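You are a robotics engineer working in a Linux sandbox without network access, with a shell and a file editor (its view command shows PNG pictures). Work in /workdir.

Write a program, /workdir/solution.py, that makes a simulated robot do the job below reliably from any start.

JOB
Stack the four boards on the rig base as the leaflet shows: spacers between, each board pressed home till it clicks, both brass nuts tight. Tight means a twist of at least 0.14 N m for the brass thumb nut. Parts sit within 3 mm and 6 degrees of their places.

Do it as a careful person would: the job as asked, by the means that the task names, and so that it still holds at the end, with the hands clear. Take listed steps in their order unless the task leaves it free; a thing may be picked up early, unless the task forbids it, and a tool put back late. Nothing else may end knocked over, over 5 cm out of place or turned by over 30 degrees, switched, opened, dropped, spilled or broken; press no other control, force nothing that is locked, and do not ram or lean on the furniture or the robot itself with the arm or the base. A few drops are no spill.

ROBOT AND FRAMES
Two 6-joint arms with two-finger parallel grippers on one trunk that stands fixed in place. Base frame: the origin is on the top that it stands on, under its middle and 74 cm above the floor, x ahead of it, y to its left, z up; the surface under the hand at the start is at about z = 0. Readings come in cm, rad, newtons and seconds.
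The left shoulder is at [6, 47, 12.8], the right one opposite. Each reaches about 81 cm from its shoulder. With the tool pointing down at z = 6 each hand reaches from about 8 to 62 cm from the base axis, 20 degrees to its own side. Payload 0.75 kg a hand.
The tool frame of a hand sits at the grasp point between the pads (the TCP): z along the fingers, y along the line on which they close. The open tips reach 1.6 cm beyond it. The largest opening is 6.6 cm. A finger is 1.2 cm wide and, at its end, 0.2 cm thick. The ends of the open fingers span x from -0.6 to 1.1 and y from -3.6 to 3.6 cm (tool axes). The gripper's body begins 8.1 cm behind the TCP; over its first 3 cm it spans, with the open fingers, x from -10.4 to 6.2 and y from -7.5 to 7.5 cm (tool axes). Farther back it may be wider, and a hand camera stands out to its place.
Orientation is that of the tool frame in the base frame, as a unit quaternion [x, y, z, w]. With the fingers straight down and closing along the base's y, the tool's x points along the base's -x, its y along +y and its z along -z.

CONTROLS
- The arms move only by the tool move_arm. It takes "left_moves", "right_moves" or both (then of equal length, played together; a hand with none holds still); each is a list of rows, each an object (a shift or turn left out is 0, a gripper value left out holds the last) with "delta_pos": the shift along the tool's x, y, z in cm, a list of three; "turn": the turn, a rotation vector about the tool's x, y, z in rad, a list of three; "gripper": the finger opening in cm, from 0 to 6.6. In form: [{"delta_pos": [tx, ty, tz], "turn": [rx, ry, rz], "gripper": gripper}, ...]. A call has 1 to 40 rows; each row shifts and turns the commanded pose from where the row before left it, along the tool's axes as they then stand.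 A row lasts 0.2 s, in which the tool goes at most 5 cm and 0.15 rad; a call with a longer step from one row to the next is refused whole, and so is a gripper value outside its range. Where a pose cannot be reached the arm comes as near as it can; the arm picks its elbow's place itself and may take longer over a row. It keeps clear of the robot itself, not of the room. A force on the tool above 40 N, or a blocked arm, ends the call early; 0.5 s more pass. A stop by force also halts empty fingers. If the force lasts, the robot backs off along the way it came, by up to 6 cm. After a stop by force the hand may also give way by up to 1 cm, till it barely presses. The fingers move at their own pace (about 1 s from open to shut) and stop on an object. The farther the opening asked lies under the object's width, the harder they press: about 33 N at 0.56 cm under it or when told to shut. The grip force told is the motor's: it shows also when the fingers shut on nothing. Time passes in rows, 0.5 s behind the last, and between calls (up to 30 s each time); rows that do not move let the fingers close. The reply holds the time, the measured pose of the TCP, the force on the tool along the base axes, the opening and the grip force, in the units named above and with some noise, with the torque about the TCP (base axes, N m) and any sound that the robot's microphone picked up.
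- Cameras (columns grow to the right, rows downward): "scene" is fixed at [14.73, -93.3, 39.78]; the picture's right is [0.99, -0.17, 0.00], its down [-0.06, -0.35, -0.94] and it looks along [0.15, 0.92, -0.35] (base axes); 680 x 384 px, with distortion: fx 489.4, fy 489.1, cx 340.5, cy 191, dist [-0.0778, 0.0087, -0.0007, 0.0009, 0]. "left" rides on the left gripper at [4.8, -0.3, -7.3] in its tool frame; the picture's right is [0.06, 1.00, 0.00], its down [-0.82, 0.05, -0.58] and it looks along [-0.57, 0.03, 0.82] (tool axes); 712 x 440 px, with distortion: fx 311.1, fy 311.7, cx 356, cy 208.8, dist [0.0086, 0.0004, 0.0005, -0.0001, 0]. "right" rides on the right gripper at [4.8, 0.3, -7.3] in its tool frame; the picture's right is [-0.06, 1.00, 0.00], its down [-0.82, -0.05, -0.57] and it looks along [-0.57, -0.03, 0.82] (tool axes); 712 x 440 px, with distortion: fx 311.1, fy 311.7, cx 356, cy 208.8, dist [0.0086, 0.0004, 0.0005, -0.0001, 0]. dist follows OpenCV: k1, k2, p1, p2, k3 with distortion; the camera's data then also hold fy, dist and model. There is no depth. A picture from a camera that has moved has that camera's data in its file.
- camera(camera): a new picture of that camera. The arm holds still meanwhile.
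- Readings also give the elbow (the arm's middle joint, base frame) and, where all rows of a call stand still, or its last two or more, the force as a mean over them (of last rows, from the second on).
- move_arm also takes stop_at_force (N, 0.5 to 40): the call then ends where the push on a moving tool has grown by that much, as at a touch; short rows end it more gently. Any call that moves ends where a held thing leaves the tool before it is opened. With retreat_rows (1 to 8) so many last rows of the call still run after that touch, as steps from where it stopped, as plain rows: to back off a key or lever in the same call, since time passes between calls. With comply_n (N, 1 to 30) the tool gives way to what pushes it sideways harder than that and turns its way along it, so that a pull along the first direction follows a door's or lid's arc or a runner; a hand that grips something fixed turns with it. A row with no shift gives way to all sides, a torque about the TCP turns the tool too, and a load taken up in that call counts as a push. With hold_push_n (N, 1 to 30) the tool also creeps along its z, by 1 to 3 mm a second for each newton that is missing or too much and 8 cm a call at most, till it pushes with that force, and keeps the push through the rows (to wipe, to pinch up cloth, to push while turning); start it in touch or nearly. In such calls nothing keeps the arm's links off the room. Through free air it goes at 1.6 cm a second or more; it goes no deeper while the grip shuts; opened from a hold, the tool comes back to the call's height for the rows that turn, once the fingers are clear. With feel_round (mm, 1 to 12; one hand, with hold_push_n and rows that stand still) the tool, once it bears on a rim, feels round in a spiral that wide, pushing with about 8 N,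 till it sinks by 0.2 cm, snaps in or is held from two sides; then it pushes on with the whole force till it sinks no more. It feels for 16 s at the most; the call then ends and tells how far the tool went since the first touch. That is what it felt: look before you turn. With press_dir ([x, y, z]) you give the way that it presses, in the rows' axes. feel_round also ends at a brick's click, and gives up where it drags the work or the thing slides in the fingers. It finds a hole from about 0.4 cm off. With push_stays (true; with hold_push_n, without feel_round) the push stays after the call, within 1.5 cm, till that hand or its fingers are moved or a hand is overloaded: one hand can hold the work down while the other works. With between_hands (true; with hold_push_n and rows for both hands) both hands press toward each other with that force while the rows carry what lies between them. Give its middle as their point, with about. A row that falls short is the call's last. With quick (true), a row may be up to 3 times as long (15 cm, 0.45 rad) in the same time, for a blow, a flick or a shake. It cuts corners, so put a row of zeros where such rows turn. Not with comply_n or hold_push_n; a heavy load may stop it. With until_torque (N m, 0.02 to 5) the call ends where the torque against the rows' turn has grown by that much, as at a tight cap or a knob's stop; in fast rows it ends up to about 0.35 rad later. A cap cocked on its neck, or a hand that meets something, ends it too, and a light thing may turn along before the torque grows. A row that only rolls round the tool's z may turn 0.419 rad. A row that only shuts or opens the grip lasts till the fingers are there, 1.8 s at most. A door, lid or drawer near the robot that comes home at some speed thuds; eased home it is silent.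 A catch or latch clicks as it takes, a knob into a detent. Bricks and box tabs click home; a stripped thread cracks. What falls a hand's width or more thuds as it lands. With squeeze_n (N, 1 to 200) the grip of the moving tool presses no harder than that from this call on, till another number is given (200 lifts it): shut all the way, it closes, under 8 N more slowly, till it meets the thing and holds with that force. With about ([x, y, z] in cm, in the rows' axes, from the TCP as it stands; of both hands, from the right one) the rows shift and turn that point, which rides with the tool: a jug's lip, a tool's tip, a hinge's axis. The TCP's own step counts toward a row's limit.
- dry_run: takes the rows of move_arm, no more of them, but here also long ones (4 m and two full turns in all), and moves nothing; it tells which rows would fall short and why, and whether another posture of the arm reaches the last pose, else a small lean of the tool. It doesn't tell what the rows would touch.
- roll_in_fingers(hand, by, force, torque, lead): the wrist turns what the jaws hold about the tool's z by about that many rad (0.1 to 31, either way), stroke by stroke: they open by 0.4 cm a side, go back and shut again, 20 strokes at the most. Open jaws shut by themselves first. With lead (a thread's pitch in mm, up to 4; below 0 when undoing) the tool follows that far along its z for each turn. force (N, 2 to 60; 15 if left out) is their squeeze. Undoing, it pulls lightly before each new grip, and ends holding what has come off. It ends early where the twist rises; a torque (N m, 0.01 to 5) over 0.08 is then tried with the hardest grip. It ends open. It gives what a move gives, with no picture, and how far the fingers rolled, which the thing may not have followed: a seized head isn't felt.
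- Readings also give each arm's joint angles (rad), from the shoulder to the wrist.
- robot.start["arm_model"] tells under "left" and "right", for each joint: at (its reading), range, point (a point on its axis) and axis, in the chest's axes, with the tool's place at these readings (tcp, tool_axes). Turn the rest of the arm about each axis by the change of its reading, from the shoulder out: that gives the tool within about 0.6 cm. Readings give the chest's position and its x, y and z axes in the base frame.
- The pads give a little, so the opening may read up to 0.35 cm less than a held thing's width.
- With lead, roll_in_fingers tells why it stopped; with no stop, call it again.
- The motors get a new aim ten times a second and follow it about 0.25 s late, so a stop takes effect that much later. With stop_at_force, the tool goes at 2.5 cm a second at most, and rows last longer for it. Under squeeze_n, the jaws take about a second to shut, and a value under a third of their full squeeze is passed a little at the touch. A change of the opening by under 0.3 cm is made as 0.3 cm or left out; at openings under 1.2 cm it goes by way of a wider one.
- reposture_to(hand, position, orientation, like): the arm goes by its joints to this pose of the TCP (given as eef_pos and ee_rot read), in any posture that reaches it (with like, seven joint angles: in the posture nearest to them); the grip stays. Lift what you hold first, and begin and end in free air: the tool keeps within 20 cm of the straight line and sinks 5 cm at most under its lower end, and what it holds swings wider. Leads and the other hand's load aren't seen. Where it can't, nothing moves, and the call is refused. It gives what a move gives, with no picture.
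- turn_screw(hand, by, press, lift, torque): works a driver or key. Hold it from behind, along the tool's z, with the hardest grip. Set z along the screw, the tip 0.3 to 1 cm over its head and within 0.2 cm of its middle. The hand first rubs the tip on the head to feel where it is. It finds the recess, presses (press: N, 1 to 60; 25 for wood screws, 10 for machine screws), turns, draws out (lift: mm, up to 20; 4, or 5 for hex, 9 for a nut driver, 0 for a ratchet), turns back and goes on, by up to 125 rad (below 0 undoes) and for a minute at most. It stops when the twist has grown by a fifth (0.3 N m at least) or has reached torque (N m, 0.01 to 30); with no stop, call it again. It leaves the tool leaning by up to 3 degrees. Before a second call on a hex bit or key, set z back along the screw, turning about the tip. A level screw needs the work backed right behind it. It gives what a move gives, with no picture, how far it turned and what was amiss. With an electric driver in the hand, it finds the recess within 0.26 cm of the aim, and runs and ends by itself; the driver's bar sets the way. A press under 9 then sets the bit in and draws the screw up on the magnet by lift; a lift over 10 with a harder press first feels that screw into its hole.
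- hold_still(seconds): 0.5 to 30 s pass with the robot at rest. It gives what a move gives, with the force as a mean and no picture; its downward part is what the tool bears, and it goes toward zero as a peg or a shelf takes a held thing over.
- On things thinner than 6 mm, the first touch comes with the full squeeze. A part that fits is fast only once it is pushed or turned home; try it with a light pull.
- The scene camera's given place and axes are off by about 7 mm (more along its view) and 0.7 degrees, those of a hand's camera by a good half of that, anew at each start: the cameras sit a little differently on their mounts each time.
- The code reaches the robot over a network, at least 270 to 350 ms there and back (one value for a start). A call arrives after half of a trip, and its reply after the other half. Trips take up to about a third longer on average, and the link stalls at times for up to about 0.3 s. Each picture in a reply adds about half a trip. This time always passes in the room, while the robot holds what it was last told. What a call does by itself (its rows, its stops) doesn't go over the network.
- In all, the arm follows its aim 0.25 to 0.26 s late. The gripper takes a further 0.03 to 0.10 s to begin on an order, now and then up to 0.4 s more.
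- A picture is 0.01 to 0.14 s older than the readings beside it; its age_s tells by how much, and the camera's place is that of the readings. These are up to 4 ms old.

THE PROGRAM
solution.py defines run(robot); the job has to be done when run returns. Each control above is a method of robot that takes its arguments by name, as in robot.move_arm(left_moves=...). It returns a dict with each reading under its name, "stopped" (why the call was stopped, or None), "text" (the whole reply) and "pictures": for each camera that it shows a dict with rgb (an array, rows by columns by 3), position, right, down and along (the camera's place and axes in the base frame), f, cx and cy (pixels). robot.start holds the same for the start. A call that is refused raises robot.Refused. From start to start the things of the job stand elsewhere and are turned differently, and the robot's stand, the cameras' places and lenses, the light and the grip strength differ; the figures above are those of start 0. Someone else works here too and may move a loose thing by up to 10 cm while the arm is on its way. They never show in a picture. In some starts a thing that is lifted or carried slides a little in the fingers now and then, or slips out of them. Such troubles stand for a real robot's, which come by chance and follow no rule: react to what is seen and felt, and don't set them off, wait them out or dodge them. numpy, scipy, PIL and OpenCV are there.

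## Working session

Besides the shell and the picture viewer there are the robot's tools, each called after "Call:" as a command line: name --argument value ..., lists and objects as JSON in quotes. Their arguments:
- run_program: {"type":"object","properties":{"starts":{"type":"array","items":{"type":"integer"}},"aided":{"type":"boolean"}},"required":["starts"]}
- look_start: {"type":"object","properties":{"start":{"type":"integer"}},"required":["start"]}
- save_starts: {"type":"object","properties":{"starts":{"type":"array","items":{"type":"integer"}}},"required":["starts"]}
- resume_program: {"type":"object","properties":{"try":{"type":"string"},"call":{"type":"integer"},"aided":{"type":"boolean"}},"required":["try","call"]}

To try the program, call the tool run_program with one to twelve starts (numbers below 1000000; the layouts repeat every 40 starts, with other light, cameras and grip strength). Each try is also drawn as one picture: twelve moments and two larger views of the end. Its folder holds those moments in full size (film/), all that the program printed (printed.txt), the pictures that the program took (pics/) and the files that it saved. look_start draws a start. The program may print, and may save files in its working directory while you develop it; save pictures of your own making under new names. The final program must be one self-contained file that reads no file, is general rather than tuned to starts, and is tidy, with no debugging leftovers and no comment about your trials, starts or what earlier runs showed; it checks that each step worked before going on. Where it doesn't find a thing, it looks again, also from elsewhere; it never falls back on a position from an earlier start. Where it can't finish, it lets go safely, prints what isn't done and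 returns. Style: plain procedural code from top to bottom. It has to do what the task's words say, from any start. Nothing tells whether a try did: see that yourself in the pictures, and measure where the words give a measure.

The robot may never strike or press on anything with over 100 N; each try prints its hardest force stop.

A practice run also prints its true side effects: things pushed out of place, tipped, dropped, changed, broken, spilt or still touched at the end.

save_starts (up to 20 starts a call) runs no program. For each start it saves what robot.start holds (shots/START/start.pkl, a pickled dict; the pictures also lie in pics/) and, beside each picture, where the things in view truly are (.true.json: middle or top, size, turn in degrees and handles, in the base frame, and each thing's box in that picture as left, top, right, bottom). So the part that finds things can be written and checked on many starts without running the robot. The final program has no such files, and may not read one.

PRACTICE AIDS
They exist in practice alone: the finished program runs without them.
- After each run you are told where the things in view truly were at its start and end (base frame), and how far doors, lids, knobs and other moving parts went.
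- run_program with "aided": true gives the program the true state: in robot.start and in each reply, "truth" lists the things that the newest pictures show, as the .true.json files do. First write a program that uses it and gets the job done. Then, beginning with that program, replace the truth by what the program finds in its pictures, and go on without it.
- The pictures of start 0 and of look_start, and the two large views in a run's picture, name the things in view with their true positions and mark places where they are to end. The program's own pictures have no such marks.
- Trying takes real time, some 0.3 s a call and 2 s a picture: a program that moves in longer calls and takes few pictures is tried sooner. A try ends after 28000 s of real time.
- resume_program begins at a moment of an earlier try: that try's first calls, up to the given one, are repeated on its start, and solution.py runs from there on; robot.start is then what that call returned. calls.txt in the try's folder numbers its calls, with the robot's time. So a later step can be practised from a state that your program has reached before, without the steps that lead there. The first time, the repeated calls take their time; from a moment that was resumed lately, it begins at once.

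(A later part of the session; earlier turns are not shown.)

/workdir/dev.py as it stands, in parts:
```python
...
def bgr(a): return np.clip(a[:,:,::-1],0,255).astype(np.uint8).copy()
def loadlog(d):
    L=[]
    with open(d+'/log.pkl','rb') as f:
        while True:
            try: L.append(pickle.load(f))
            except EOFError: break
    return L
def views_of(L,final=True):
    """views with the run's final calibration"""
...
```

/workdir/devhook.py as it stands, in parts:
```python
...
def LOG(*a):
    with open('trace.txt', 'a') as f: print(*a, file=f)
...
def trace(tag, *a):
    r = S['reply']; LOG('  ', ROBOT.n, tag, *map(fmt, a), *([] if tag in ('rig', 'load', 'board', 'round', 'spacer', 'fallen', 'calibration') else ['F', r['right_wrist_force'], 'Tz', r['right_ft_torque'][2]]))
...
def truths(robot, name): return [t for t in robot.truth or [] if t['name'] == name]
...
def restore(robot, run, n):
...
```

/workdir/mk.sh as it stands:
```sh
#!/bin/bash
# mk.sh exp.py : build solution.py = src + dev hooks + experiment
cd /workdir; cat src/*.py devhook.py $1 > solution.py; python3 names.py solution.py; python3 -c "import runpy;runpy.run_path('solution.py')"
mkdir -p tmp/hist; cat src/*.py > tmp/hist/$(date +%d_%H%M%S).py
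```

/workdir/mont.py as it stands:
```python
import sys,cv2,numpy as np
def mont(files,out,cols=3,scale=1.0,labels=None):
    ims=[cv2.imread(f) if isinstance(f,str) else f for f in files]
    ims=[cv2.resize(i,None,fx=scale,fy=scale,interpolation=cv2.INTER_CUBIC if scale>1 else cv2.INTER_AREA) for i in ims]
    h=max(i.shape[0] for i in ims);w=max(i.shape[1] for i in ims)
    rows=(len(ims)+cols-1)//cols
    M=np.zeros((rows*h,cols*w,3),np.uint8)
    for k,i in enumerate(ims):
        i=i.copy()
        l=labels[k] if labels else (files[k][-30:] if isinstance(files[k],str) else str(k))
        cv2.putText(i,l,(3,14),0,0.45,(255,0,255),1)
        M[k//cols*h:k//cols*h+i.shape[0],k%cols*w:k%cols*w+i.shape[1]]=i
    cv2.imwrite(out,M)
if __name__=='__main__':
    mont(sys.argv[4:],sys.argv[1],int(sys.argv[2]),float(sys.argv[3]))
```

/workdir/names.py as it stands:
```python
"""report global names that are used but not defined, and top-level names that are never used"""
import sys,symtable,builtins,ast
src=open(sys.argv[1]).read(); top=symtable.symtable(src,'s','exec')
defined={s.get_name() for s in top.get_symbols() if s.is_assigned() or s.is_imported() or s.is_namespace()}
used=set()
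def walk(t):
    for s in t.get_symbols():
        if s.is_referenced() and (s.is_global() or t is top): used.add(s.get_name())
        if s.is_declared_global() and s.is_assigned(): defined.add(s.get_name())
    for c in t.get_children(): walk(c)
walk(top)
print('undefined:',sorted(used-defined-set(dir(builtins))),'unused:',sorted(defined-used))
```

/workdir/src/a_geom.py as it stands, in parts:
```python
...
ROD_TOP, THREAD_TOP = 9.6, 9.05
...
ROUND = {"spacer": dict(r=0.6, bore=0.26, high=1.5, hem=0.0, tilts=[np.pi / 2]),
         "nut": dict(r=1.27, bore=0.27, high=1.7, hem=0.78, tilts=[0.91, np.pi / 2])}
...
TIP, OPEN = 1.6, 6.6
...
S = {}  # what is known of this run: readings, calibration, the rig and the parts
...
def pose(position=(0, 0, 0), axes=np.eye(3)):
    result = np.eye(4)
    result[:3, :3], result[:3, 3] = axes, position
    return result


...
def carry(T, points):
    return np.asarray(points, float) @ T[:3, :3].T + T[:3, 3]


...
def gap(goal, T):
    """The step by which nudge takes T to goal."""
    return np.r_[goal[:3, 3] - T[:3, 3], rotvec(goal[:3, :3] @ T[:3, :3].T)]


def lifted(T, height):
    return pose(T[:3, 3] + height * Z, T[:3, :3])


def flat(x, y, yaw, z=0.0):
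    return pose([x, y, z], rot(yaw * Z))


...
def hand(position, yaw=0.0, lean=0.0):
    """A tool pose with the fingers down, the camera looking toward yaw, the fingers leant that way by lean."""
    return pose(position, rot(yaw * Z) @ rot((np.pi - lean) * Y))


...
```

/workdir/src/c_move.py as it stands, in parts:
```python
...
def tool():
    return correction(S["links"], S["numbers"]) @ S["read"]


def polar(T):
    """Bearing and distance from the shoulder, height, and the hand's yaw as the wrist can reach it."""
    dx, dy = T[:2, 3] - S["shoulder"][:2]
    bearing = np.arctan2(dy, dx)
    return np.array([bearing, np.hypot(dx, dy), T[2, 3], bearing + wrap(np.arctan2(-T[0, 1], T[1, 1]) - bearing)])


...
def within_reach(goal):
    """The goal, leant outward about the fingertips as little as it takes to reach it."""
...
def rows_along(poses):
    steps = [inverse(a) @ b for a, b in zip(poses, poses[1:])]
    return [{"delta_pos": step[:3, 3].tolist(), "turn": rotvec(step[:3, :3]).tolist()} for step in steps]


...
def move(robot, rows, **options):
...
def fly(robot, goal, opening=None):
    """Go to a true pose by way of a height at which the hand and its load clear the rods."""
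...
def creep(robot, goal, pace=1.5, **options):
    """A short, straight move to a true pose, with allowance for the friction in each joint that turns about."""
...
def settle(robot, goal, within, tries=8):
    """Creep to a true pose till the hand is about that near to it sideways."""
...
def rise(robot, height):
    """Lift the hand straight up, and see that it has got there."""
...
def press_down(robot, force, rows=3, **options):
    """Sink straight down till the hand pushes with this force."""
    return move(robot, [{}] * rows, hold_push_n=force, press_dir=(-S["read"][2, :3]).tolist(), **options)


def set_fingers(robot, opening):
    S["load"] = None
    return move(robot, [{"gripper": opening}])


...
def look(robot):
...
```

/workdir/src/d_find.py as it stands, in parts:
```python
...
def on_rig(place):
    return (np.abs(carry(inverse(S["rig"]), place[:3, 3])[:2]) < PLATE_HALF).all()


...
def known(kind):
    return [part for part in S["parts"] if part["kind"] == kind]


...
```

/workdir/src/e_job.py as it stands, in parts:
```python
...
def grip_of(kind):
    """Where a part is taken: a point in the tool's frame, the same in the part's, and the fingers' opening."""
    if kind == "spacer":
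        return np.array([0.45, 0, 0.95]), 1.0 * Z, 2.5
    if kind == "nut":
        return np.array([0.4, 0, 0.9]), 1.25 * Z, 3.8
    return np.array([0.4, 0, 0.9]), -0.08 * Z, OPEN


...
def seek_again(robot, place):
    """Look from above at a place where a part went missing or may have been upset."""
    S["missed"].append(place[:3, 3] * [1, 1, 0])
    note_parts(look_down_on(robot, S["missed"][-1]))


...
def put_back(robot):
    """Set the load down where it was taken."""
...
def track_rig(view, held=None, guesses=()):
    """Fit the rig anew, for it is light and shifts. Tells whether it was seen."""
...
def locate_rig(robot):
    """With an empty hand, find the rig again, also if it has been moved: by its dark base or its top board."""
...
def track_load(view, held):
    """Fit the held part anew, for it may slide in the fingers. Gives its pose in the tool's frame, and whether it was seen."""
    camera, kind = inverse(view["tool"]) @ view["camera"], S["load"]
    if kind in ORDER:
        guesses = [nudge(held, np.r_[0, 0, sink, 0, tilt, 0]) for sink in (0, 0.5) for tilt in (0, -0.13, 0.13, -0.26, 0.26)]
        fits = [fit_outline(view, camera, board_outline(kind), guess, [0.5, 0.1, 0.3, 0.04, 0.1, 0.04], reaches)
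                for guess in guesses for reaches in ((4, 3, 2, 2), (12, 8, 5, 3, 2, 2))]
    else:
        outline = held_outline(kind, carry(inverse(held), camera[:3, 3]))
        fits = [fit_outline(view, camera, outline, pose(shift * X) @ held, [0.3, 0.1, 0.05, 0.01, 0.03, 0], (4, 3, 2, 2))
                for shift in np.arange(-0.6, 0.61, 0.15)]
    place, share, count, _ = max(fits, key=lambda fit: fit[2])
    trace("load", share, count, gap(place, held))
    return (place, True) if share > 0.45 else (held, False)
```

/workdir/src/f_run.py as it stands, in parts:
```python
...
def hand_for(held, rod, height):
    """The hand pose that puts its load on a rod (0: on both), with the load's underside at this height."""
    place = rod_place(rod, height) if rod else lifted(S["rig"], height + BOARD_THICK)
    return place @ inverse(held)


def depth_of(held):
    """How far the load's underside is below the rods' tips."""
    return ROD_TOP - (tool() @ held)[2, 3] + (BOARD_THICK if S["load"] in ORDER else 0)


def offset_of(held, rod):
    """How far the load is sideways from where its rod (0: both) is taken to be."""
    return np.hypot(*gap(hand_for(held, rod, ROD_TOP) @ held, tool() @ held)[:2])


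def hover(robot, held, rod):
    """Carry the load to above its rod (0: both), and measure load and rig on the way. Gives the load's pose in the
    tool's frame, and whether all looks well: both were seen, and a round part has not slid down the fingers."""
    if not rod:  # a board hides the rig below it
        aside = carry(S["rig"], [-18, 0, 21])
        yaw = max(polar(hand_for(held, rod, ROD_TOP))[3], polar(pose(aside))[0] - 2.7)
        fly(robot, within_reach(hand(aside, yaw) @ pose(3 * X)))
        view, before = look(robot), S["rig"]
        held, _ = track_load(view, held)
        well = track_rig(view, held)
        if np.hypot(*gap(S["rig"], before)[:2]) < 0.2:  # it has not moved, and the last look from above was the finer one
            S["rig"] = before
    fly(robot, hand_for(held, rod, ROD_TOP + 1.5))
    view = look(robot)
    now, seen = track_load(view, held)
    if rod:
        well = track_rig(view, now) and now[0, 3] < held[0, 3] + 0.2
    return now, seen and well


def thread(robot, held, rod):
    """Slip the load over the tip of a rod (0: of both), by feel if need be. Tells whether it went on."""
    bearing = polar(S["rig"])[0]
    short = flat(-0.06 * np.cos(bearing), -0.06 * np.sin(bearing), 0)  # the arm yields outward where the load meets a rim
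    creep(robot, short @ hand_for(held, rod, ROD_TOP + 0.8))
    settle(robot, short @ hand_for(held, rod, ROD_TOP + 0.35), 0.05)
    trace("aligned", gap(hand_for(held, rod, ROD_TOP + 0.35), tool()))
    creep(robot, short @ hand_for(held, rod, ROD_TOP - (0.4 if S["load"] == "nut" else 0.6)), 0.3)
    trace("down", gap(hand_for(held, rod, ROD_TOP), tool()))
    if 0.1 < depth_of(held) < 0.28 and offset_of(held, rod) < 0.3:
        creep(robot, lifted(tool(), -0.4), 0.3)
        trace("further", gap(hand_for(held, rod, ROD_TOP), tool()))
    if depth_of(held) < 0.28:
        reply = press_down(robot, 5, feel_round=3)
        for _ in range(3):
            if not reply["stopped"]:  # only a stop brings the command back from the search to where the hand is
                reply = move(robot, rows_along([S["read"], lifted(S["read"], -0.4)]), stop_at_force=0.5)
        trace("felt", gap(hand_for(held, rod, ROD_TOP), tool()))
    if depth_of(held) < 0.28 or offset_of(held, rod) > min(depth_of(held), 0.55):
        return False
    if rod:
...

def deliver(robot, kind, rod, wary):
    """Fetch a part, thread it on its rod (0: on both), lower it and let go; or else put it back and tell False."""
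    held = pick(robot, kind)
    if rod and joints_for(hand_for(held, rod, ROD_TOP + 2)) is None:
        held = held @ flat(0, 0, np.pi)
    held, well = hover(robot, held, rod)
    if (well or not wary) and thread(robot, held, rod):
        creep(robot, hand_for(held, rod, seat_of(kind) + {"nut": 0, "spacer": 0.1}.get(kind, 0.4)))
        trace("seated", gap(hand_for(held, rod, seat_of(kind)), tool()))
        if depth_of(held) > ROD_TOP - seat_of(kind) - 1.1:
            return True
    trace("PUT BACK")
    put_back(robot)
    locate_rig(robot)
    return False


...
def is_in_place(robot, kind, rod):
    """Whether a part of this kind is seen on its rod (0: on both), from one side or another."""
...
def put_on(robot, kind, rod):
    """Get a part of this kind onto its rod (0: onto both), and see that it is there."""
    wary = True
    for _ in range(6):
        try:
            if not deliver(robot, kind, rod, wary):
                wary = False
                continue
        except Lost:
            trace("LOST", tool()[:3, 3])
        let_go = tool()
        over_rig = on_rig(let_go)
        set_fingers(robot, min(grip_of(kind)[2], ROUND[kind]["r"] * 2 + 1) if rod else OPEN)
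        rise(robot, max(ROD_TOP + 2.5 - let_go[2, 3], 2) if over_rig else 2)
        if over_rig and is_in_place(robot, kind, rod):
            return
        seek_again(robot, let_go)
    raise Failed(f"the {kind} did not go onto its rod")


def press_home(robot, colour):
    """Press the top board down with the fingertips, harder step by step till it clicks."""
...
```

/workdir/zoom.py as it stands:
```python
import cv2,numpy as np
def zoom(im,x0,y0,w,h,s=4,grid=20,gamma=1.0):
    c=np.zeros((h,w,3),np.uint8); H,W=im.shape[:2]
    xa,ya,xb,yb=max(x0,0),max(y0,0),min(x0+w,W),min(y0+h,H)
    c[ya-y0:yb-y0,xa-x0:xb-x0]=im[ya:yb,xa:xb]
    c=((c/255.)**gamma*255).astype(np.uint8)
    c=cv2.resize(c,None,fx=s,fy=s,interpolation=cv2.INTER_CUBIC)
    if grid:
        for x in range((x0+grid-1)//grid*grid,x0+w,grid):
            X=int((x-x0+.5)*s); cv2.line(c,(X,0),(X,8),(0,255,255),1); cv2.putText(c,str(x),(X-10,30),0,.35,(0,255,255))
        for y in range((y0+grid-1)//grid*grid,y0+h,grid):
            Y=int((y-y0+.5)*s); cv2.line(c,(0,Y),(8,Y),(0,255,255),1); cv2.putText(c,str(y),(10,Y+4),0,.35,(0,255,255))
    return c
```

```bash
cd /workdir; python3 - <<'E'
import re
p='src/f_run.py'; s=open(p).read()
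a=s.index('def hover('); b=s.index('def deliver(')
new='''def hover(robot, held, rod):
    """Carry the load to above its rod (0: both), and measure load and rig on the way. Gives the load's pose in the
    tool's frame, and whether all looks well: both were seen, and the load has not slid to the fingers' edge."""
    if not rod:  # a board hides the rig below it
        aside = carry(S["rig"], [-18, 0, 21])
        yaw = max(polar(hand_for(held, rod, ROD_TOP))[3], polar(pose(aside))[0] - 2.7)
        fly(robot, within_reach(hand(aside, yaw) @ pose(3 * X)))
        view, before = look(robot), S["rig"]
        held, _ = track_load(view, held)
        rig_seen = track_rig(view, held)
        if np.hypot(*gap(S["rig"], before)[:2]) < 0.2:  # it has not moved, and the last look from above was the finer one
            S["rig"] = before
    fly(robot, hand_for(held, rod, ROD_TOP + (1.5 if rod else 2.6)))
    view = look(robot)
    now, seen = track_load(view, held)
    if rod:
        return now, track_rig(view, now) and seen and now[0, 3] < held[0, 3] + 0.2
    return now, rig_seen and seen and now[2, 3] < TIP - 0.25


def feel_for_rod(robot):
    """Feel round with a load that bears on a rod's tip, till it sinks."""
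    reply = press_down(robot, 5, feel_round=3)
    for _ in range(3):
        if not reply["stopped"]:  # only a stop brings the command back from the search to where the hand is
            reply = move(robot, rows_along([S["read"], lifted(S["read"], -0.4)]), stop_at_force=0.5)


def thread(robot, held, rod):
    """Slip the load over the tip of a rod (0: of both), by feel if need be. Tells whether it went on."""
    bearing = polar(S["rig"])[0]
    short = flat(-0.06 * np.cos(bearing), -0.06 * np.sin(bearing), 0)  # the arm yields outward where the load meets a rim
    creep(robot, short @ hand_for(held, rod, ROD_TOP + 0.8))
    settle(robot, short @ hand_for(held, rod, ROD_TOP + 0.35), 0.05)
    trace("aligned", gap(hand_for(held, rod, ROD_TOP + 0.35), tool()))
    creep(robot, short @ hand_for(held, rod, ROD_TOP - 0.6), 0.3)
    trace("down", gap(hand_for(held, rod, ROD_TOP), tool()))
    if 0.1 < depth_of(held) < 0.28 and np.linalg.norm(offset_of(held, rod)) < 0.3:
        creep(robot, lifted(tool(), -0.4), 0.3)
        trace("further", gap(hand_for(held, rod, ROD_TOP), tool()))
    if depth_of(held) < 0.28:
        feel_for_rod(robot)
        trace("felt", gap(hand_for(held, rod, ROD_TOP), tool()))
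    if depth_of(held) < 0.28:
        return False
    if rod and np.linalg.norm(offset_of(held, rod)) < min(depth_of(held), 0.55):
        return True
    view, dragged = look(robot), pose(offset_of(held, rod)) @ S["rig"]
    now, _ = track_load(view, held)
    if rod:  # the load is beside its rod, or else it has dragged the rig along
        return track_rig(view, now, [dragged]) and np.linalg.norm(offset_of(now, rod)) < 0.35 and depth_of(now) > 0.15
    if abs(gap(now, held)[4]) > 0.06 or depth_of(now) < 0.15:  # a board that only one rod has entered tilts between the fingers
        return False
    if np.linalg.norm(offset_of(held, rod)) > 0.3:
        S["rig"] = dragged
    return True


'''
s=s[:a]+new+s[b:]
s=s.replace('''    """How far the load is sideways from where its rod (0: both) is taken to be."""
    return np.hypot(*gap(hand_for(held, rod, ROD_TOP) @ held, tool() @ held)[:2])
''','''    """The level shift from where a rod (0: both) is taken to be to where the load is."""
    return gap(tool() @ held, hand_for(held, rod, ROD_TOP) @ held)[:3] * [1, 1, 0]
''')
s=s.replace('''        let_go = tool()
        over_rig = on_rig(let_go)
        set_fingers(robot, min(grip_of(kind)[2], ROUND[kind]["r"] * 2 + 1) if rod else OPEN)
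        rise(robot, max(ROD_TOP + 2.5 - let_go[2, 3], 2) if over_rig else 2)
        if over_rig and is_in_place(robot, kind, rod):
            return
        seek_again(robot, let_go)
''','''        let_go = tool()
        set_fingers(robot, min(grip_of(kind)[2], ROUND[kind]["r"] * 2 + 1) if rod else OPEN)
        rise(robot, max(ROD_TOP + 2.5 - let_go[2, 3], 2) if on_rig(let_go) else 2)
        for _ in range(2):
            if on_rig(let_go) and is_in_place(robot, kind, rod):
                return
            locate_rig(robot)
        seek_again(robot, let_go)
''')
open(p,'w').write(s)
p='src/e_job.py'; s=open(p).read()
s=s.replace('return np.array([0.4, 0, 0.9]), -0.08 * Z, OPEN','return np.array([0.4, 0, 0.7]), -0.08 * Z, OPEN')
s=s.replace('for sink in (0, 0.5) for tilt in (0, -0.13, 0.13, -0.26, 0.26)]','for sink in (0, 0.6, -0.6) for tilt in (0, -0.13, 0.13, -0.26, 0.26)]')
open(p,'w').write(s)
E
cat > exp/e17.py <<'E'

def run(robot):
    robot = restore(robot, '031_start872', 133)
    try: put_on(robot, 'red', 0); S['level'] += 1; press_home(robot, 'red')
    except Exception: LOG(traceback.format_exc()[-300:])
E
./mk.sh exp/e17.py
```

```text
undefined: [] unused: ['copy', 'own', 'time']
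```

Call:
resume_program --try "031_start872" --call 133 --aided true

```text
start 872: the program ran to its end; ended at 379 s after 80 calls; force stops 0; side effects: none; picture: runs/032_start872/film.png
truly, at the start (base frame, cm): nylon spacer middle [23.7, -7.3, 0.8], turned -120.0 degrees; nylon spacer middle [19.7, -15.5, 0.8], turned -75.0 degrees; nylon spacer middle [11.5, -15.8, 0.8], turned 136.0 degrees; nylon spacer middle [19.6, -26.4, 0.8], turned -114.0 degrees; nylon spacer middle [15.1, -2.3, 0.8], turned -59.0 degrees; nylon spacer middle [13.7, 0.8, 0.8], turned -120.0 degrees; nylon spacer middle [16.8, -40.6, 0.8], turned -79.0 degrees; green rig board middle [41.2, -36.1, 1.1], turned -122.0 degrees; red rig board middle [27.6, 2.0, 1.1], turned -86.0 degrees; blue rig board middle [30.3, -38.1, 1.1], turned -91.0 degrees; white rig board middle [40.9, 1.3, 1.1], turned -69.0 degrees; brass thumb nut middle [15.7, -16.8, 0.9], turned 162.0 degrees; brass thumb nut middle [17.1, -10.8, 0.9], turned -83.0 degrees; thumb nut middle [23.0, 41.2, 11.4], turned -90.0 degrees; cage lid middle [23.0, 34.0, 11.5], turned -90.0 degrees; leaflet middle [59.0, 34.0, 13.3], turned -90.0 degrees
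truly, at the end (base frame, cm): nylon spacer middle [19.7, -15.5, 0.8], turned -75.0 degrees; nylon spacer middle [11.5, -15.8, 0.8], turned 136.0 degrees; nylon spacer middle [13.7, 0.8, 0.8], turned -120.0 degrees; nylon spacer middle [29.9, -12.8, 4.3], turned -86.0 degrees; green rig board middle [30.5, -17.0, 3.5], turned -90.0 degrees; red rig board middle [35.1, -17.3, 3.3], turned -89.0 degrees; blue rig board middle [30.3, -38.1, 1.1], turned -91.0 degrees; white rig board middle [40.9, 1.3, 1.1], turned -69.0 degrees; brass thumb nut middle [15.7, -16.8, 0.9], turned 162.0 degrees; brass thumb nut middle [17.1, -10.8, 0.9], turned -83.0 degrees; black cartridge middle [22.0, -62.6, 0.9], turned -84.0 degrees; pink chip case middle [21.7, -70.4, 1.0], turned -95.0 degrees; cage lid middle [23.0, 34.0, 11.5], turned -90.0 degrees; white kit box left back ear middle [20.4, -78.2, 0.2], turned to 0.0 degrees (shut 90.0, open 0.0); white kit box left side middle [10.9, -78.2, 0.2], turned to 0.0 degrees (shut 90.0, open 0.0); leaflet middle [59.0, 34.0, 13.3], turned -90.0 degrees
truly, parts that move: white kit box left back ear turns from 90 (shut) to 0 (open) degrees: 0 at the start, 0 to 0 on the way, 0 at the end; white kit box left side turns from 90 (shut) to 0 (open) degrees: 0 at the start, 0 to 0 on the way, 0 at the end
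```

```bash
cd /workdir; cut -c1-230 runs/032_start872/trace.txt | head -30
```

```text
133 put_on red 0 t 233.6
   142 load 0.75 62 [ 1.2  0.9 15.  -3.8  1.4 -0.2]
   142 rig [(0.81, 97), (0.8, 96), (0.91, 63), (0.91, 63)] [ 0.7 -0.2 -0.3  0.   0.   0. ]
  ! 143 move_arm None stopped in row 9 (right hand): the held thing left the tool; the commanded pose is now the measured one 0.0
   143 LOST [ 30.6  -16.31  14.29] F [0.8, 0.5, 0.5] Tz -0.02
   147 board 0.21 15 [ 0.8 -2.6 -0.6 -0.2  0.1 -0.3]
   149 board 0.19 20 [ 1.4  0.8  1.3 -0.   0.1  0.5]
   151 board 0.15 17 [-0.8 -0.6  1.1 -0.1 -0.1 -0.2]
   153 rig [(0.79, 120), (0.79, 121), (0.72, 58), (0.72, 58)] [ 1.   0.4  0.5  0.   0.  -0. ]
   153 rig [(0.0, 0), (0.0, 0), (0.0, 0), (0.0, 0)] [ 92.8 165.1   0.    0.    0.   21.7]
   153 rig [(0.88, 108), (0.87, 107), (0.94, 49), (0.94, 49)] [1.  0.4 0.4 0.  0.  0. ]
   155 board 0.23 22 [-0.8  0.3  2.5  0.8 -0.1 -0.9]
   157 board 0.20 14 [ 0.4 -3.2 -0.4 -0.2 -0.1  0.1]
   159 board 0.18 22 [-0.8 -1.3 -3.1  0.  -0.3 -1.4]
   161 rig [(0.89, 106), (0.89, 106), (0.98, 46), (0.98, 46)] [-0.5 -0.5 -0.1 -0.   0.   0. ]
   161 rig [(0.0, 0), (0.0, 0), (0.0, 0), (0.0, 0)] [ 91.  162.    0.    0.    0.   21.7]
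   161 rig [(0.87, 108), (0.87, 108), (0.92, 49), (0.92, 49)] [-0.5 -0.5 -0.  -0.   0.   0. ]
File "solution.py", line 976, in pick
    part = next_part(robot, kind)
  File "solution.py", line 1400, in g
    try: return f(robot, *a, **k)
                ~^^^^^^^^^^^^^^^^
  File "solution.py", line 946, in next_part
    raise Failed(f"no {kind} was found")
<run_path>.Failed: no red was found
```

View /workdir/runs/032_start872/film.png

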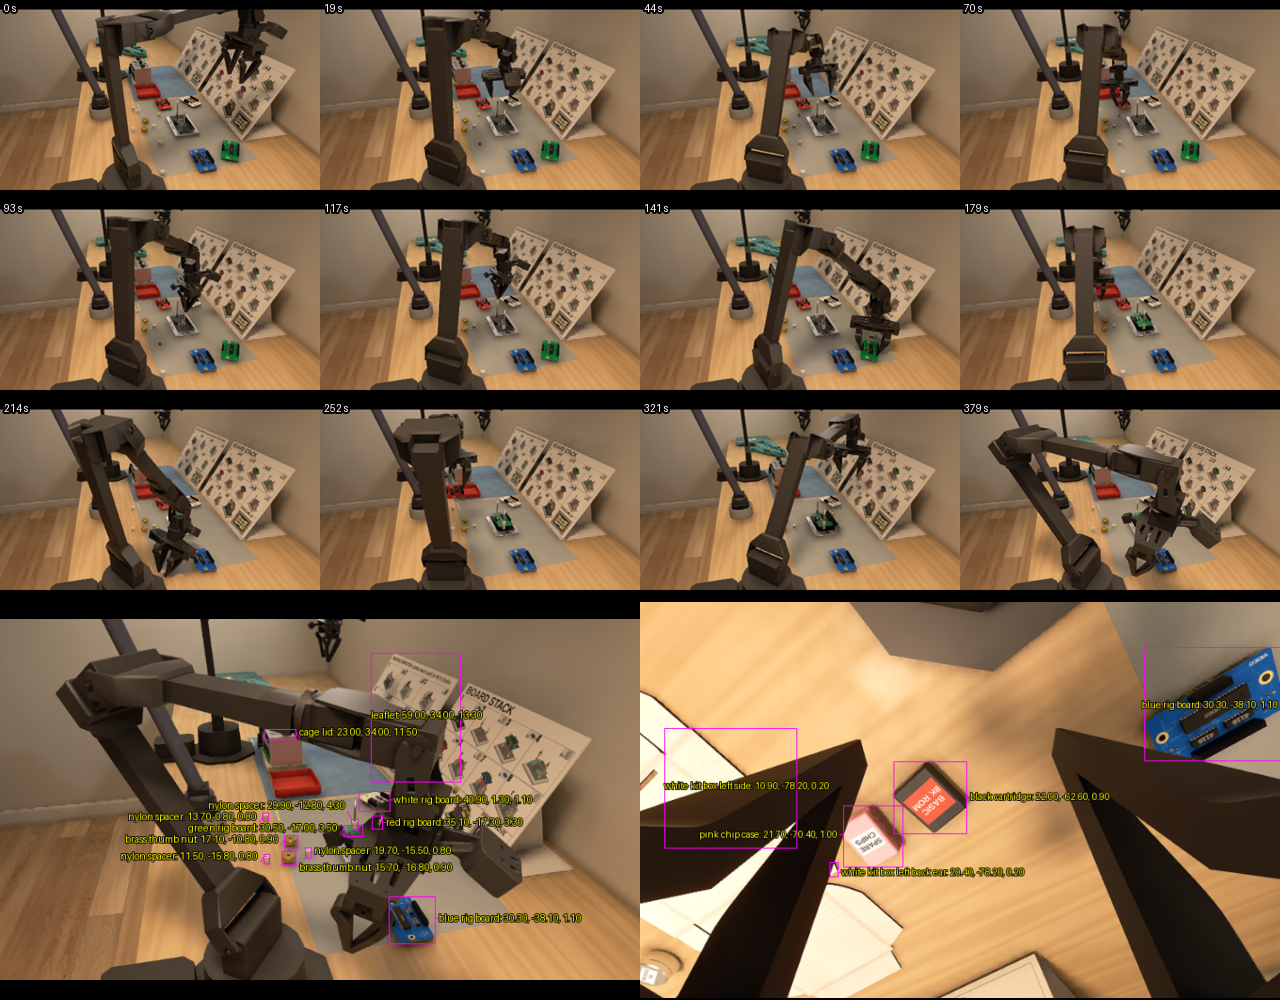

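```bash
cd /workdir; cat > tmp/t70.py <<'E'
import sys; sys.path.insert(0,'/workdir')
from dev import *
ims=[]
for run,ns in (('032_start872',(133,144)),('031_start872',(133,148)),('031_start1027',(143,163))):
    L=loadlog('runs/'+run)
    for e in L:
        if e[0]=='call' and ns[0]<e[1]<ns[1] and 'right_opening' in e[4]:
            print(run,e[1],e[2],len(e[3].get('right_moves',[])),e[4]['clock'],e[4]['right_eef_pos'],e[4]['right_opening'],e[4]['right_gripper_force'])
    for v in views_of(L):
        if v['tag']=='hover' and ns[0]<v['n']<ns[1]: ims.append(bgr(v['rgb']))
cv2.imwrite('tmp/a.png',np.vstack([np.hstack(ims[:2]),np.hstack(ims[2:4])]))
E
python3 tmp/t70.py
```

```text
032_start872 134 move_arm 19 238.9 [28.52, -0.5, 8.44] 6.55 0.0
032_start872 136 move_arm 3 241.0 [27.76, 2.24, 4.2] 6.55 0.1
032_start872 137 move_arm 2 242.2 [27.89, 2.24, 3.8] 6.55 0.1
032_start872 138 move_arm 4 244.1 [27.87, 2.26, 1.89] 6.55 0.1
032_start872 139 move_arm 1 246.1 [27.88, 2.25, 1.79] 5.51 32.7
032_start872 140 move_arm 4 247.7 [27.84, 2.2, 3.76] 5.51 33.1
032_start872 141 move_arm 15 251.5 [12.81, -20.32, 21.02] 5.47 31.8
032_start872 143 move_arm 9 255.3 [30.92, -16.9, 14.17] 0.0 26.0
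031_start872 134 move_arm 19 238.9 [28.57, -0.55, 8.47] 6.55 0.1
031_start872 136 move_arm 3 241.0 [27.66, 2.29, 4.38] 6.55 0.0
031_start872 137 move_arm 2 242.2 [28.02, 2.24, 4.15] 6.55 0.1
031_start872 138 move_arm 2 243.5 [27.75, 1.97, 4.06] 6.55 0.1
031_start872 139 move_arm 2 244.7 [27.87, 2.4, 4.04] 6.55 0.0
031_start872 140 move_arm 2 245.9 [27.88, 2.21, 3.97] 6.55 0.0
031_start872 141 move_arm 5 248.2 [27.74, 2.33, 2.29] 6.55 0.2
031_start872 142 move_arm 2 249.4 [27.69, 2.2, 1.78] 6.55 0.1
031_start872 143 move_arm 1 251.3 [27.7, 2.19, 1.77] 5.51 33.1
031_start872 144 move_arm 4 253.0 [27.77, 2.3, 4.01] 5.51 33.1
031_start872 145 move_arm 15 256.8 [13.05, -20.37, 20.98] 5.47 31.2
031_start872 147 move_arm 10 260.9 [30.75, -16.86, 11.5] 0.0 20.8
031_start1027 144 move_arm 20 267.7 [35.06, 2.16, 8.78] 6.57 0.0
031_start1027 146 move_arm 3 270.4 [34.31, 4.79, 4.56] 6.57 0.0
031_start1027 147 move_arm 2 271.6 [34.47, 4.67, 3.73] 6.57 0.0
031_start1027 148 move_arm 2 273.1 [34.39, 4.92, 5.01] 6.57 0.1
031_start1027 149 move_arm 3 274.5 [34.33, 4.61, 3.89] 6.57 0.0
031_start1027 150 move_arm 3 275.9 [34.52, 4.93, 4.94] 6.57 0.1
031_start1027 151 move_arm 2 277.2 [34.39, 4.79, 4.18] 6.57 0.1
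031_start1027 152 move_arm 4 279.0 [34.29, 4.7, 1.8] 6.57 0.0
031_start1027 153 move_arm 2 280.3 [34.3, 4.81, 1.81] 6.57 0.0
031_start1027 154 move_arm 1 282.1 [34.31, 4.83, 2.7] 5.43 31.0
031_start1027 155 move_arm 3 283.5 [34.41, 4.92, 5.51] 5.43 31.1
031_start1027 156 move_arm 14 287.3 [17.16, -15.69, 20.66] 5.43 30.7
031_start1027 158 move_arm 10 291.1 [35.37, -12.08, 11.47] 5.43 31.0
031_start1027 160 move_arm 2 293.2 [35.28, -12.11, 10.89] 5.43 31.1
031_start1027 161 move_arm 2 294.5 [35.33, -12.11, 10.66] 5.43 30.8
031_start1027 162 move_arm 8 296.9 [35.37, -12.05, 9.76] 5.43 30.4
```

View /workdir/tmp/a.png

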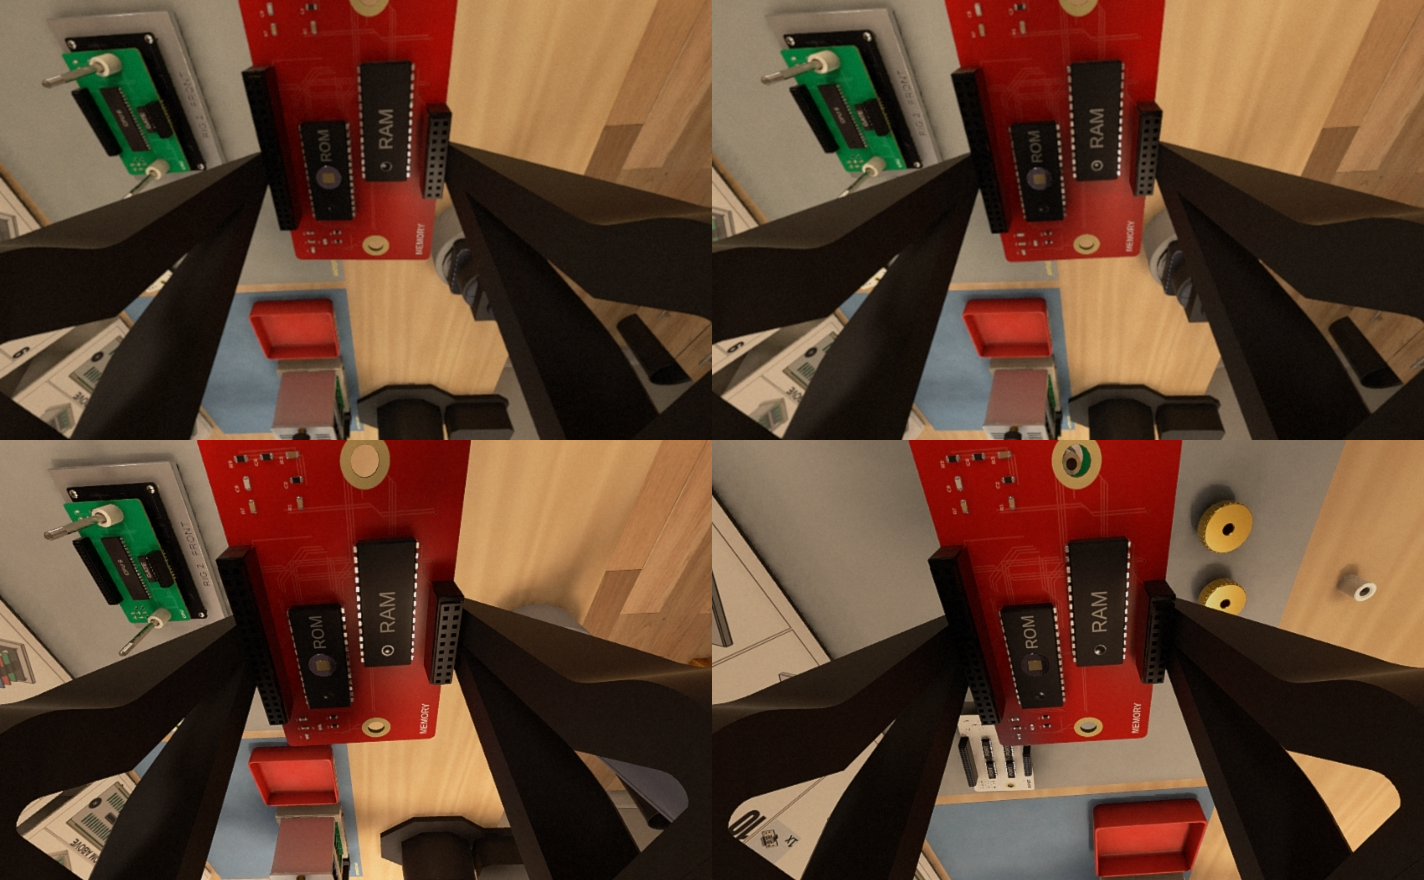

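```bash
cd /workdir; cat > tmp/t71.py <<'E'
import glob,re,sys,numpy as np,collections
np.set_printoptions(suppress=True,linewidth=200,precision=1)
seen=set()
for f in sorted(glob.glob('runs/0[123]*/trace.txt')):
    k=None; st=f.split('/')[1]; seen.add(st.split('_')[1]); n=0
    for l in open(f):
        w=l.split()
        if len(w)<2: continue
        if w[1].startswith('put_'): k=' '.join(w[1:4]); n+=1
        if w[1]=='MISSED': print(st,w[0],n,k,'MISSED')
        if w[1]=='rig':
            m=re.findall(r'\[(.*?)\]',l)
            try:
                v=np.array(m[-1].split(),float); c=max(int(x) for x in re.findall(r', (\d+)\)',l))
            except Exception: continue
            if np.hypot(*v[:2])>4 and c>30 or c<35: print(st,w[0],n,k,'rig',c,v)
print(len(seen))
E
python3 tmp/t71.py | head -70
```

```text
021_start14 290 12 put_on white 0 rig 0 [-100.   132.5    0.     0.     0.    -0. ]
021_start14 290 12 put_on white 0 rig 18 [ 77.7 134.9  -0.    0.   -0.   -3.5]
021_start14 290 12 put_on white 0 rig 54 [ 164.1 -148.1   -0.1   -0.    -0.    -5.1]
021_start25 319 12 put_on white 0 rig 17 [ 91.9 142.7   0.2   0.   -0.  -85.7]
021_start25 319 12 put_on white 0 rig 0 [-95.  112.5   0.    0.    0.    0.6]
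021_start25 319 12 put_on white 0 rig 10 [167.5 111.1   0.2   0.    0.  -13.3]
021_start27 284 12 put_on white 0 rig 31 [ 0.1 -0.3 -0.2  0.   0.   0.1]
021_start35 291 12 put_on white 0 rig 0 [-100.   135.     0.     0.     0.     0.3]
021_start35 291 12 put_on white 0 rig 9 [ 87.8 151.6   0.    0.    0.  -89.5]
021_start35 291 12 put_on white 0 rig 15 [165.1 101.8  -0.1  -0.    0.   -5.1]
021_start35 480 14 put_on nut 1 rig 7 [ 0.3 -3.6  0.2 -0.   0.  -0.5]
021_start35 488 14 put_on nut 1 rig 8 [-3.9  0.7 -0.   0.   0.   3.4]
021_start35 488 14 put_on nut 1 rig 8 [149.4  33.7  -0.1   0.    0.  -68.4]
021_start35 488 14 put_on nut 1 rig 11 [155.1 114.9  -0.1   0.    0.  -76.2]
021_start35 488 14 put_on nut 1 rig 8 [ 48.1 -96.6  -0.    0.    0.   67.4]
021_start35 488 14 put_on nut 1 rig 6 [ 134.  -165.4   -0.    -0.     0.     1. ]
021_start35 490 14 put_on nut 1 rig 0 [0. 0. 0. 0. 0. 0.]
021_start35 490 14 put_on nut 1 rig 0 [142.5 -32.5   0.    0.    0.   79.7]
021_start35 490 14 put_on nut 1 rig 6 [19.6 14.2  0.   0.  -0.  79.4]
021_start35 490 14 put_on nut 1 rig 0 [-35.   60.    0.    0.    0.  -29.7]
021_start35 490 14 put_on nut 1 rig 0 [-140.  150.    0.    0.    0.   30.]
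021_start35 492 14 put_on nut 1 rig 17 [ 4.2 -2.5 -0.1  0.   0.  -5.7]
021_start35 492 14 put_on nut 1 rig 13 [ 33.9 -83.    0.    0.    0.  -81.1]
021_start35 492 14 put_on nut 1 rig 12 [140.  -61.8  -0.2   0.    0.  -76.8]
021_start35 492 14 put_on nut 1 rig 31 [-38.  -26.8   0.1  -0.    0.   40.3]
021_start35 492 14 put_on nut 1 rig 16 [-71.9 -15.6   0.    0.   -0.   40.9]
021_start35 494 14 put_on nut 1 rig 0 [0. 0. 0. 0. 0. 0.]
021_start35 494 14 put_on nut 1 rig 12 [144.1 -25.6  -0.    0.    0.   80.7]
021_start35 494 14 put_on nut 1 rig 15 [156.8 121.    0.2   0.   -0.  -72.3]
021_start35 494 14 put_on nut 1 rig 12 [169.4 129.8  -0.1   0.    0.  -79.4]
021_start35 494 14 put_on nut 1 rig 8 [142.8  45.5   0.    0.    0.  -59.6]
021_start35 496 14 put_on nut 1 rig 9 [-5.1 -2.2 -0.   0.  -0.  -1.2]
021_start35 496 14 put_on nut 1 rig 18 [161.3  28.9   0.1   0.   -0.  -62.3]
021_start35 496 14 put_on nut 1 rig 8 [151.4 -71.2   0.1  -0.   -0.  -52.6]
021_start35 496 14 put_on nut 1 rig 11 [ 46.7 -95.4   0.1   0.    0.   67.9]
021_start35 496 14 put_on nut 1 rig 0 [-30.  125.    0.    0.    0.  -39.6]
021_start9 385 14 put_on nut 1 rig 77 [ 1.9 -4.3  0.1 -0.  -0.  -6.3]
022_start35 154 2 put_on nut 1 rig 39 [ 24.2 -23.9  -0.1   0.    0.  -89.5]
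022_start35 154 2 put_on nut 1 rig 16 [ 100.3 -168.    -0.2    0.    -0.    76.6]
022_start35 154 2 put_on nut 1 rig 7 [  88.2 -145.3   -0.1   -0.     0.    16.4]
024_start19 111 4 put_on spacer -1 MISSED
024_start2 312 12 put_on white 0 rig 29 [  55.1   -0.2   -0.1    0.    -0.  -179. ]
025_start12 267 10 put_on spacer -1 rig 39 [ 54.4   0.1  -0.2  -0.   -0.  178.8]
025_start19 265 10 put_on spacer -1 MISSED
025_start19 341 12 put_on white 0 rig 34 [ 54.3  -1.7  -0.2  -0.   -0.  178.8]
025_start19 355 12 put_on white 0 rig 26 [ 0.5  0.1 -0.   0.   0.   0.1]
025_start25 287 12 put_on white 0 rig 18 [-1.  -0.3  0.1 -0.  -0.   1.6]
025_start25 297 12 put_on white 0 rig 33 [ 53.9  -1.3  -0.2  -0.    0.  177.4]
025_start25 309 12 put_on white 0 rig 16 [ 0.8  1.2  0.1 -0.  -0.  -0.6]
025_start6 106 4 put_on spacer -1 MISSED
025_start6 348 13 put_on nut -1 rig 39 [ 51.4  -0.    0.3   0.   -0.  178.9]
027_start141 273 12 put_on white 0 MISSED
027_start183 344 13 put_on nut -1 rig 48 [ 49.7   0.7   0.2   0.   -0.  179.1]
027_start303 220 9 put_on blue 0 MISSED
027_start389 210 9 put_on blue 0 MISSED
027_start431 178 6 put_on red 0 rig 0 [ 72.4 165.1   0.    0.    0.   14.7]
027_start431 192 6 put_on red 0 rig 0 [ 71.2 166.7   0.    0.    0.   14.7]
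027_start431 205 6 put_on red 0 rig 0 [ 72.  165.    0.    0.    0.   14.6]
027_start516 54 2 put_on spacer 1 MISSED
029_start141 273 1 put_on white 0 MISSED
031_start1027 121 5 put_on spacer 1 MISSED
031_start642 81 3 put_on green 0 MISSED
031_start684 89 3 put_on green 0 MISSED
031_start768 127 5 put_on spacer 1 MISSED
031_start831 61 2 put_on spacer 1 MISSED
031_start831 211 8 put_on spacer 1 rig 0 [ 74.3 166.6   0.    0.    0.   14.7]
031_start918 103 4 put_on spacer -1 MISSED
031_start918 401 14 put_on nut 1 MISSED
032_start872 153 1 put_on red 0 rig 0 [ 92.8 165.1   0.    0.    0.   21.7]
032_start872 161 1 put_on red 0 rig 0 [ 91.  162.    0.    0.    0.   21.7]
```

```bash
cd /workdir; python3 - <<'E'
p='src/f_run.py'; s=open(p).read()
s=s.replace('''        held, _ = track_load(view, held)
        rig_seen = track_rig(view, held)
''','''        held, _ = track_load(view, held)
        if held[2, 3] > TIP - 0.25:
            return held, False
        rig_seen = track_rig(view, held)
''')
open(p,'w').write(s)
E
./mk.sh exp/e17.py
```

```text
undefined: [] unused: ['copy', 'own', 'time']
```

Call:
resume_program --try "031_start872" --call 133 --aided true

```text
start 872: the program ran to its end; ended at 284 s after 31 calls; force stops 0; side effects: none; picture: runs/033_start872/film.png
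truly, at the start (base frame, cm): nylon spacer middle [23.7, -7.3, 0.8], turned -120.0 degrees; nylon spacer middle [19.7, -15.5, 0.8], turned -75.0 degrees; nylon spacer middle [11.5, -15.8, 0.8], turned 136.0 degrees; nylon spacer middle [19.6, -26.4, 0.8], turned -114.0 degrees; nylon spacer middle [15.1, -2.3, 0.8], turned -59.0 degrees; nylon spacer middle [13.7, 0.8, 0.8], turned -120.0 degrees; nylon spacer middle [16.8, -40.6, 0.8], turned -79.0 degrees; green rig board middle [41.2, -36.1, 1.1], turned -122.0 degrees; red rig board middle [27.6, 2.0, 1.1], turned -86.0 degrees; blue rig board middle [30.3, -38.1, 1.1], turned -91.0 degrees; white rig board middle [40.9, 1.3, 1.1], turned -69.0 degrees; brass thumb nut middle [15.7, -16.8, 0.9], turned 162.0 degrees; brass thumb nut middle [17.1, -10.8, 0.9], turned -83.0 degrees; thumb nut middle [23.0, 41.2, 11.4], turned -90.0 degrees; cage lid middle [23.0, 34.0, 11.5], turned -90.0 degrees; leaflet middle [59.0, 34.0, 13.3], turned -90.0 degrees
truly, at the end (base frame, cm): nylon spacer middle [29.9, -21.1, 2.6], turned 150.0 degrees; nylon spacer middle [19.7, -15.5, 0.8], turned -75.0 degrees; nylon spacer middle [11.5, -15.8, 0.8], turned 136.0 degrees; nylon spacer middle [29.9, -21.2, 4.3], turned -136.0 degrees; green rig board middle [30.5, -17.0, 3.5], turned -90.0 degrees; red rig board middle [30.5, -17.0, 5.2], turned -90.0 degrees; blue rig board middle [30.3, -38.1, 1.1], turned -91.0 degrees; white rig board middle [40.9, 1.3, 1.1], turned -69.0 degrees; brass thumb nut middle [15.7, -16.8, 0.9], turned 162.0 degrees; brass thumb nut middle [17.1, -10.8, 0.9], turned -83.0 degrees; rig base middle [30.5, -17.0, 4.8], turned -90.0 degrees; cage lid middle [23.0, 34.0, 11.5], turned -90.0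 degrees; leaflet middle [58.8, -11.2, 13.3], turned -93.0 degrees; leaflet middle [59.0, 34.0, 13.3], turned -90.0 degrees; thumb nut middle [23.0, 26.8, 11.4], turned -90.0 degrees; card cage middle [23.0, 34.0, 5.8], turned -90.0 degrees
```

```bash
cd /workdir; cut -c1-230 runs/033_start872/trace.txt | head -30
```

```text
133 put_on red 0 t 233.6
   147 load 0.84 67 [ 0.8  0.9  0.3  0.2 -0.2  0.2]
   147 rig [(0.81, 89), (0.81, 89), (0.94, 61), (0.94, 61)] [-0.  -0.3 -0.2 -0.   0.   0.1]
   149 load 0.89 71 [ 0.  -0.  -0.  -0.2  0.1  0. ]
   151 aligned [ 0.7  0.5  0.1 -0.2  0.  -0.3] F [-0.8, 1.2, 2.9] Tz -0.04
   152 down [-0.3  1.1  6.4 -0.1  0.1 -0.1] F [-0.2, -0.1, 2.8] Tz 0.01
   153 load 0.85 68 [-0.   0.   0.   0.2  0.1  0. ]
   154 seated [ 0.   1.1 -4.9  0.2 -0.2  0.3] F [1.1, -0.9, 5.1] Tz 0.08
   158 board 0.92 67 [ 0.5 -0.1 -0.7  0.3  0.   0.2]
  ! 162 move_arm snap  1.66
   162 pressed 15 0 1 [ 0.5 -0.7 -4.9 -0.7  0.2 -0.3] F [-2.1, -2.5, 16.1] Tz -0.08
```

```bash
cd /workdir; cat > tmp/t70.py <<'E'
import sys; sys.path.insert(0,'/workdir')
from dev import *
for run,ns in (('033_start872',(133,150)),):
    L=loadlog('runs/'+run)
    for e in L:
        if e[0]=='call' and ns[0]<e[1]<ns[1] and 'right_opening' in e[4]:
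            print(run,e[1],e[2],len(e[3].get('right_moves',[])),e[4]['clock'],e[4]['right_eef_pos'],e[4]['right_opening'],e[4]['right_gripper_force'])
# openings for all board carries, with slides
for d in sorted(glob.glob('runs/031*')+glob.glob('runs/027*')):
    L=loadlog(d); out=[]
    calls=[e for e in L if e[0]=='call' and 'right_opening' in e[4]]
    for i,e in enumerate(calls):
        r=e[3].get('right_moves',[])
        if len(r)==1 and r[0].get('gripper')==0 and e[4]['right_opening']>5: out.append('%d:%s'%(e[1],'/'.join('%.2f'%c[4]['right_opening'] for c in calls[i:i+4:3])+'(%.0f)'%e[4]['right_gripper_force']))
    print(d[5:],*out)
E
python3 tmp/t70.py
```

```text
033_start872 134 move_arm 19 238.9 [28.59, -0.57, 8.4] 6.55 0.0
033_start872 136 move_arm 3 241.0 [27.61, 2.3, 4.25] 6.55 0.0
033_start872 137 move_arm 2 242.2 [28.04, 2.12, 3.66] 6.55 0.0
033_start872 138 move_arm 2 243.4 [27.83, 2.36, 4.26] 6.55 0.1
033_start872 139 move_arm 2 244.6 [27.85, 2.27, 3.66] 6.55 0.0
033_start872 140 move_arm 2 245.9 [27.75, 2.15, 3.73] 6.55 0.1
033_start872 141 move_arm 2 247.1 [27.73, 2.31, 3.91] 6.55 0.0
033_start872 142 move_arm 6 249.4 [28.12, 2.24, 2.23] 6.55 0.2
033_start872 143 move_arm 2 250.6 [27.56, 2.31, 1.75] 6.55 0.0
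033_start872 144 move_arm 1 252.6 [27.55, 2.39, 1.77] 5.51 32.7
033_start872 145 move_arm 3 254.0 [27.55, 2.35, 3.7] 5.51 32.6
033_start872 146 move_arm 15 257.8 [13.01, -20.33, 21.1] 5.51 33.0
033_start872 148 move_arm 10 261.5 [30.85, -16.44, 12.61] 5.51 33.2
027_start114 80:5.52/5.52(33) 146:5.52/5.52(33) 209:5.52/5.52(33) 272:5.52/5.52(33)
027_start141 76:5.51/5.51(33) 146:5.51/5.51(33) 211:5.51/5.51(33)
027_start183 88:5.50/5.50(32) 158:5.52/5.52(33) 227:5.47/5.47(33) 297:5.47/5.47(33)
027_start220 88:5.49/5.49(33) 151:5.49/5.49(33) 216:5.49/5.49(33) 285:5.49/5.49(33)
027_start262 85:5.52/5.52(30) 151:5.52/5.52(30) 213:5.52/5.52(30) 282:5.52/5.52(30)
027_start303 88:5.52/5.52(26) 154:5.52/5.52(26) 236:5.52/5.52(26) 312:5.36/5.36(26)
027_start346 78:5.54/5.54(25) 142:5.48/5.48(24) 206:5.54/5.54(25) 271:5.48/5.48(25)
027_start389 81:5.51/5.51(29) 145:5.51/5.51(29) 226:5.51/5.51(29) 291:5.51/5.51(29)
027_start431 86:5.47/5.47(33) 152:5.50/5.50(32)
027_start473 81:5.47/5.47(30) 141:5.51/5.51(30) 207:5.51/5.51(30) 272:5.51/5.51(30)
027_start516 82:5.52/5.52(31) 147:5.52/5.52(30) 218:5.52/5.52(30) 293:5.52/5.52(31)
027_start557 76:5.50/5.50(33) 145:5.50/5.50(33) 214:5.50/5.50(33) 299:5.50/5.50(33)
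031_start1027 73:5.52/5.52(33) 154:5.43/5.43(31) 218:5.52/5.52(33) 287:5.52/5.52(33)
031_start601 81:5.51/5.51(33) 144:5.51/5.51(32) 209:5.51/5.51(33) 273:5.51/5.51(33)
031_start642 96:5.50/5.50(33) 171:5.50/5.50(33) 234:5.50/5.50(34) 297:5.34/5.35(32)
031_start684 100:5.51/5.51(33) 170:5.51/5.51(33) 247:5.51/5.51(32) 317:5.51/5.51(33)
031_start727 85:5.52/5.52(33) 155:5.52/5.52(33) 220:5.52/5.52(34) 299:5.52/5.52(33)
031_start768 83:5.51/5.51(32) 153:5.51/5.51(33) 217:5.51/5.51(33) 288:5.51/5.51(33)
031_start799 74:5.52/5.52(28) 136:5.52/5.52(27) 200:5.52/5.52(27) 278:5.52/5.50(28)
031_start831 93:5.42/5.42(32) 153:5.53/5.49(32) 234:5.53/5.49(32) 325:5.49/5.49(32)
031_start872 77:5.51/5.51(33) 143:5.51/0.00(33)
031_start918 75:5.52/5.52(33) 148:5.52/5.52(33) 209:5.52/5.52(33) 285:5.52/5.52(32)
031_start954 74:5.51/5.51(33) 136:5.51/5.51(33) 205:5.51/5.51(32) 274:5.47/5.47(33)
031_start985 84:5.52/5.52(33) 161:5.52/5.52(33) 237:5.52/5.52(33) 317:5.52/5.52(33)
```

```bash
cd /workdir; cat > exp/e18.py <<'E'

def run(robot):
    robot = restore(robot, '032_start872', 142)
    try:
        try: put_back(robot)
        except Lost: LOG('lost', tool()[:3,3]); seek_again(robot, tool())
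        LOG([ (p['kind'], p['place'][:3,3]) for p in known('red')], truths(robot,'red rig board'))
    except Exception: LOG(traceback.format_exc()[-300:])
E
./mk.sh exp/e18.py; sed -n 140,146p runs/032_start872/calls.txt
```

```text
undefined: [] unused: ['copy', 'own', 'time']
140 247.7 s move_arm
141 251.5 s move_arm
142 251.8 s camera
143 255.3 s move_arm
144 257.2 s move_arm
145 258.6 s move_arm
146 260.0 s move_arm
```

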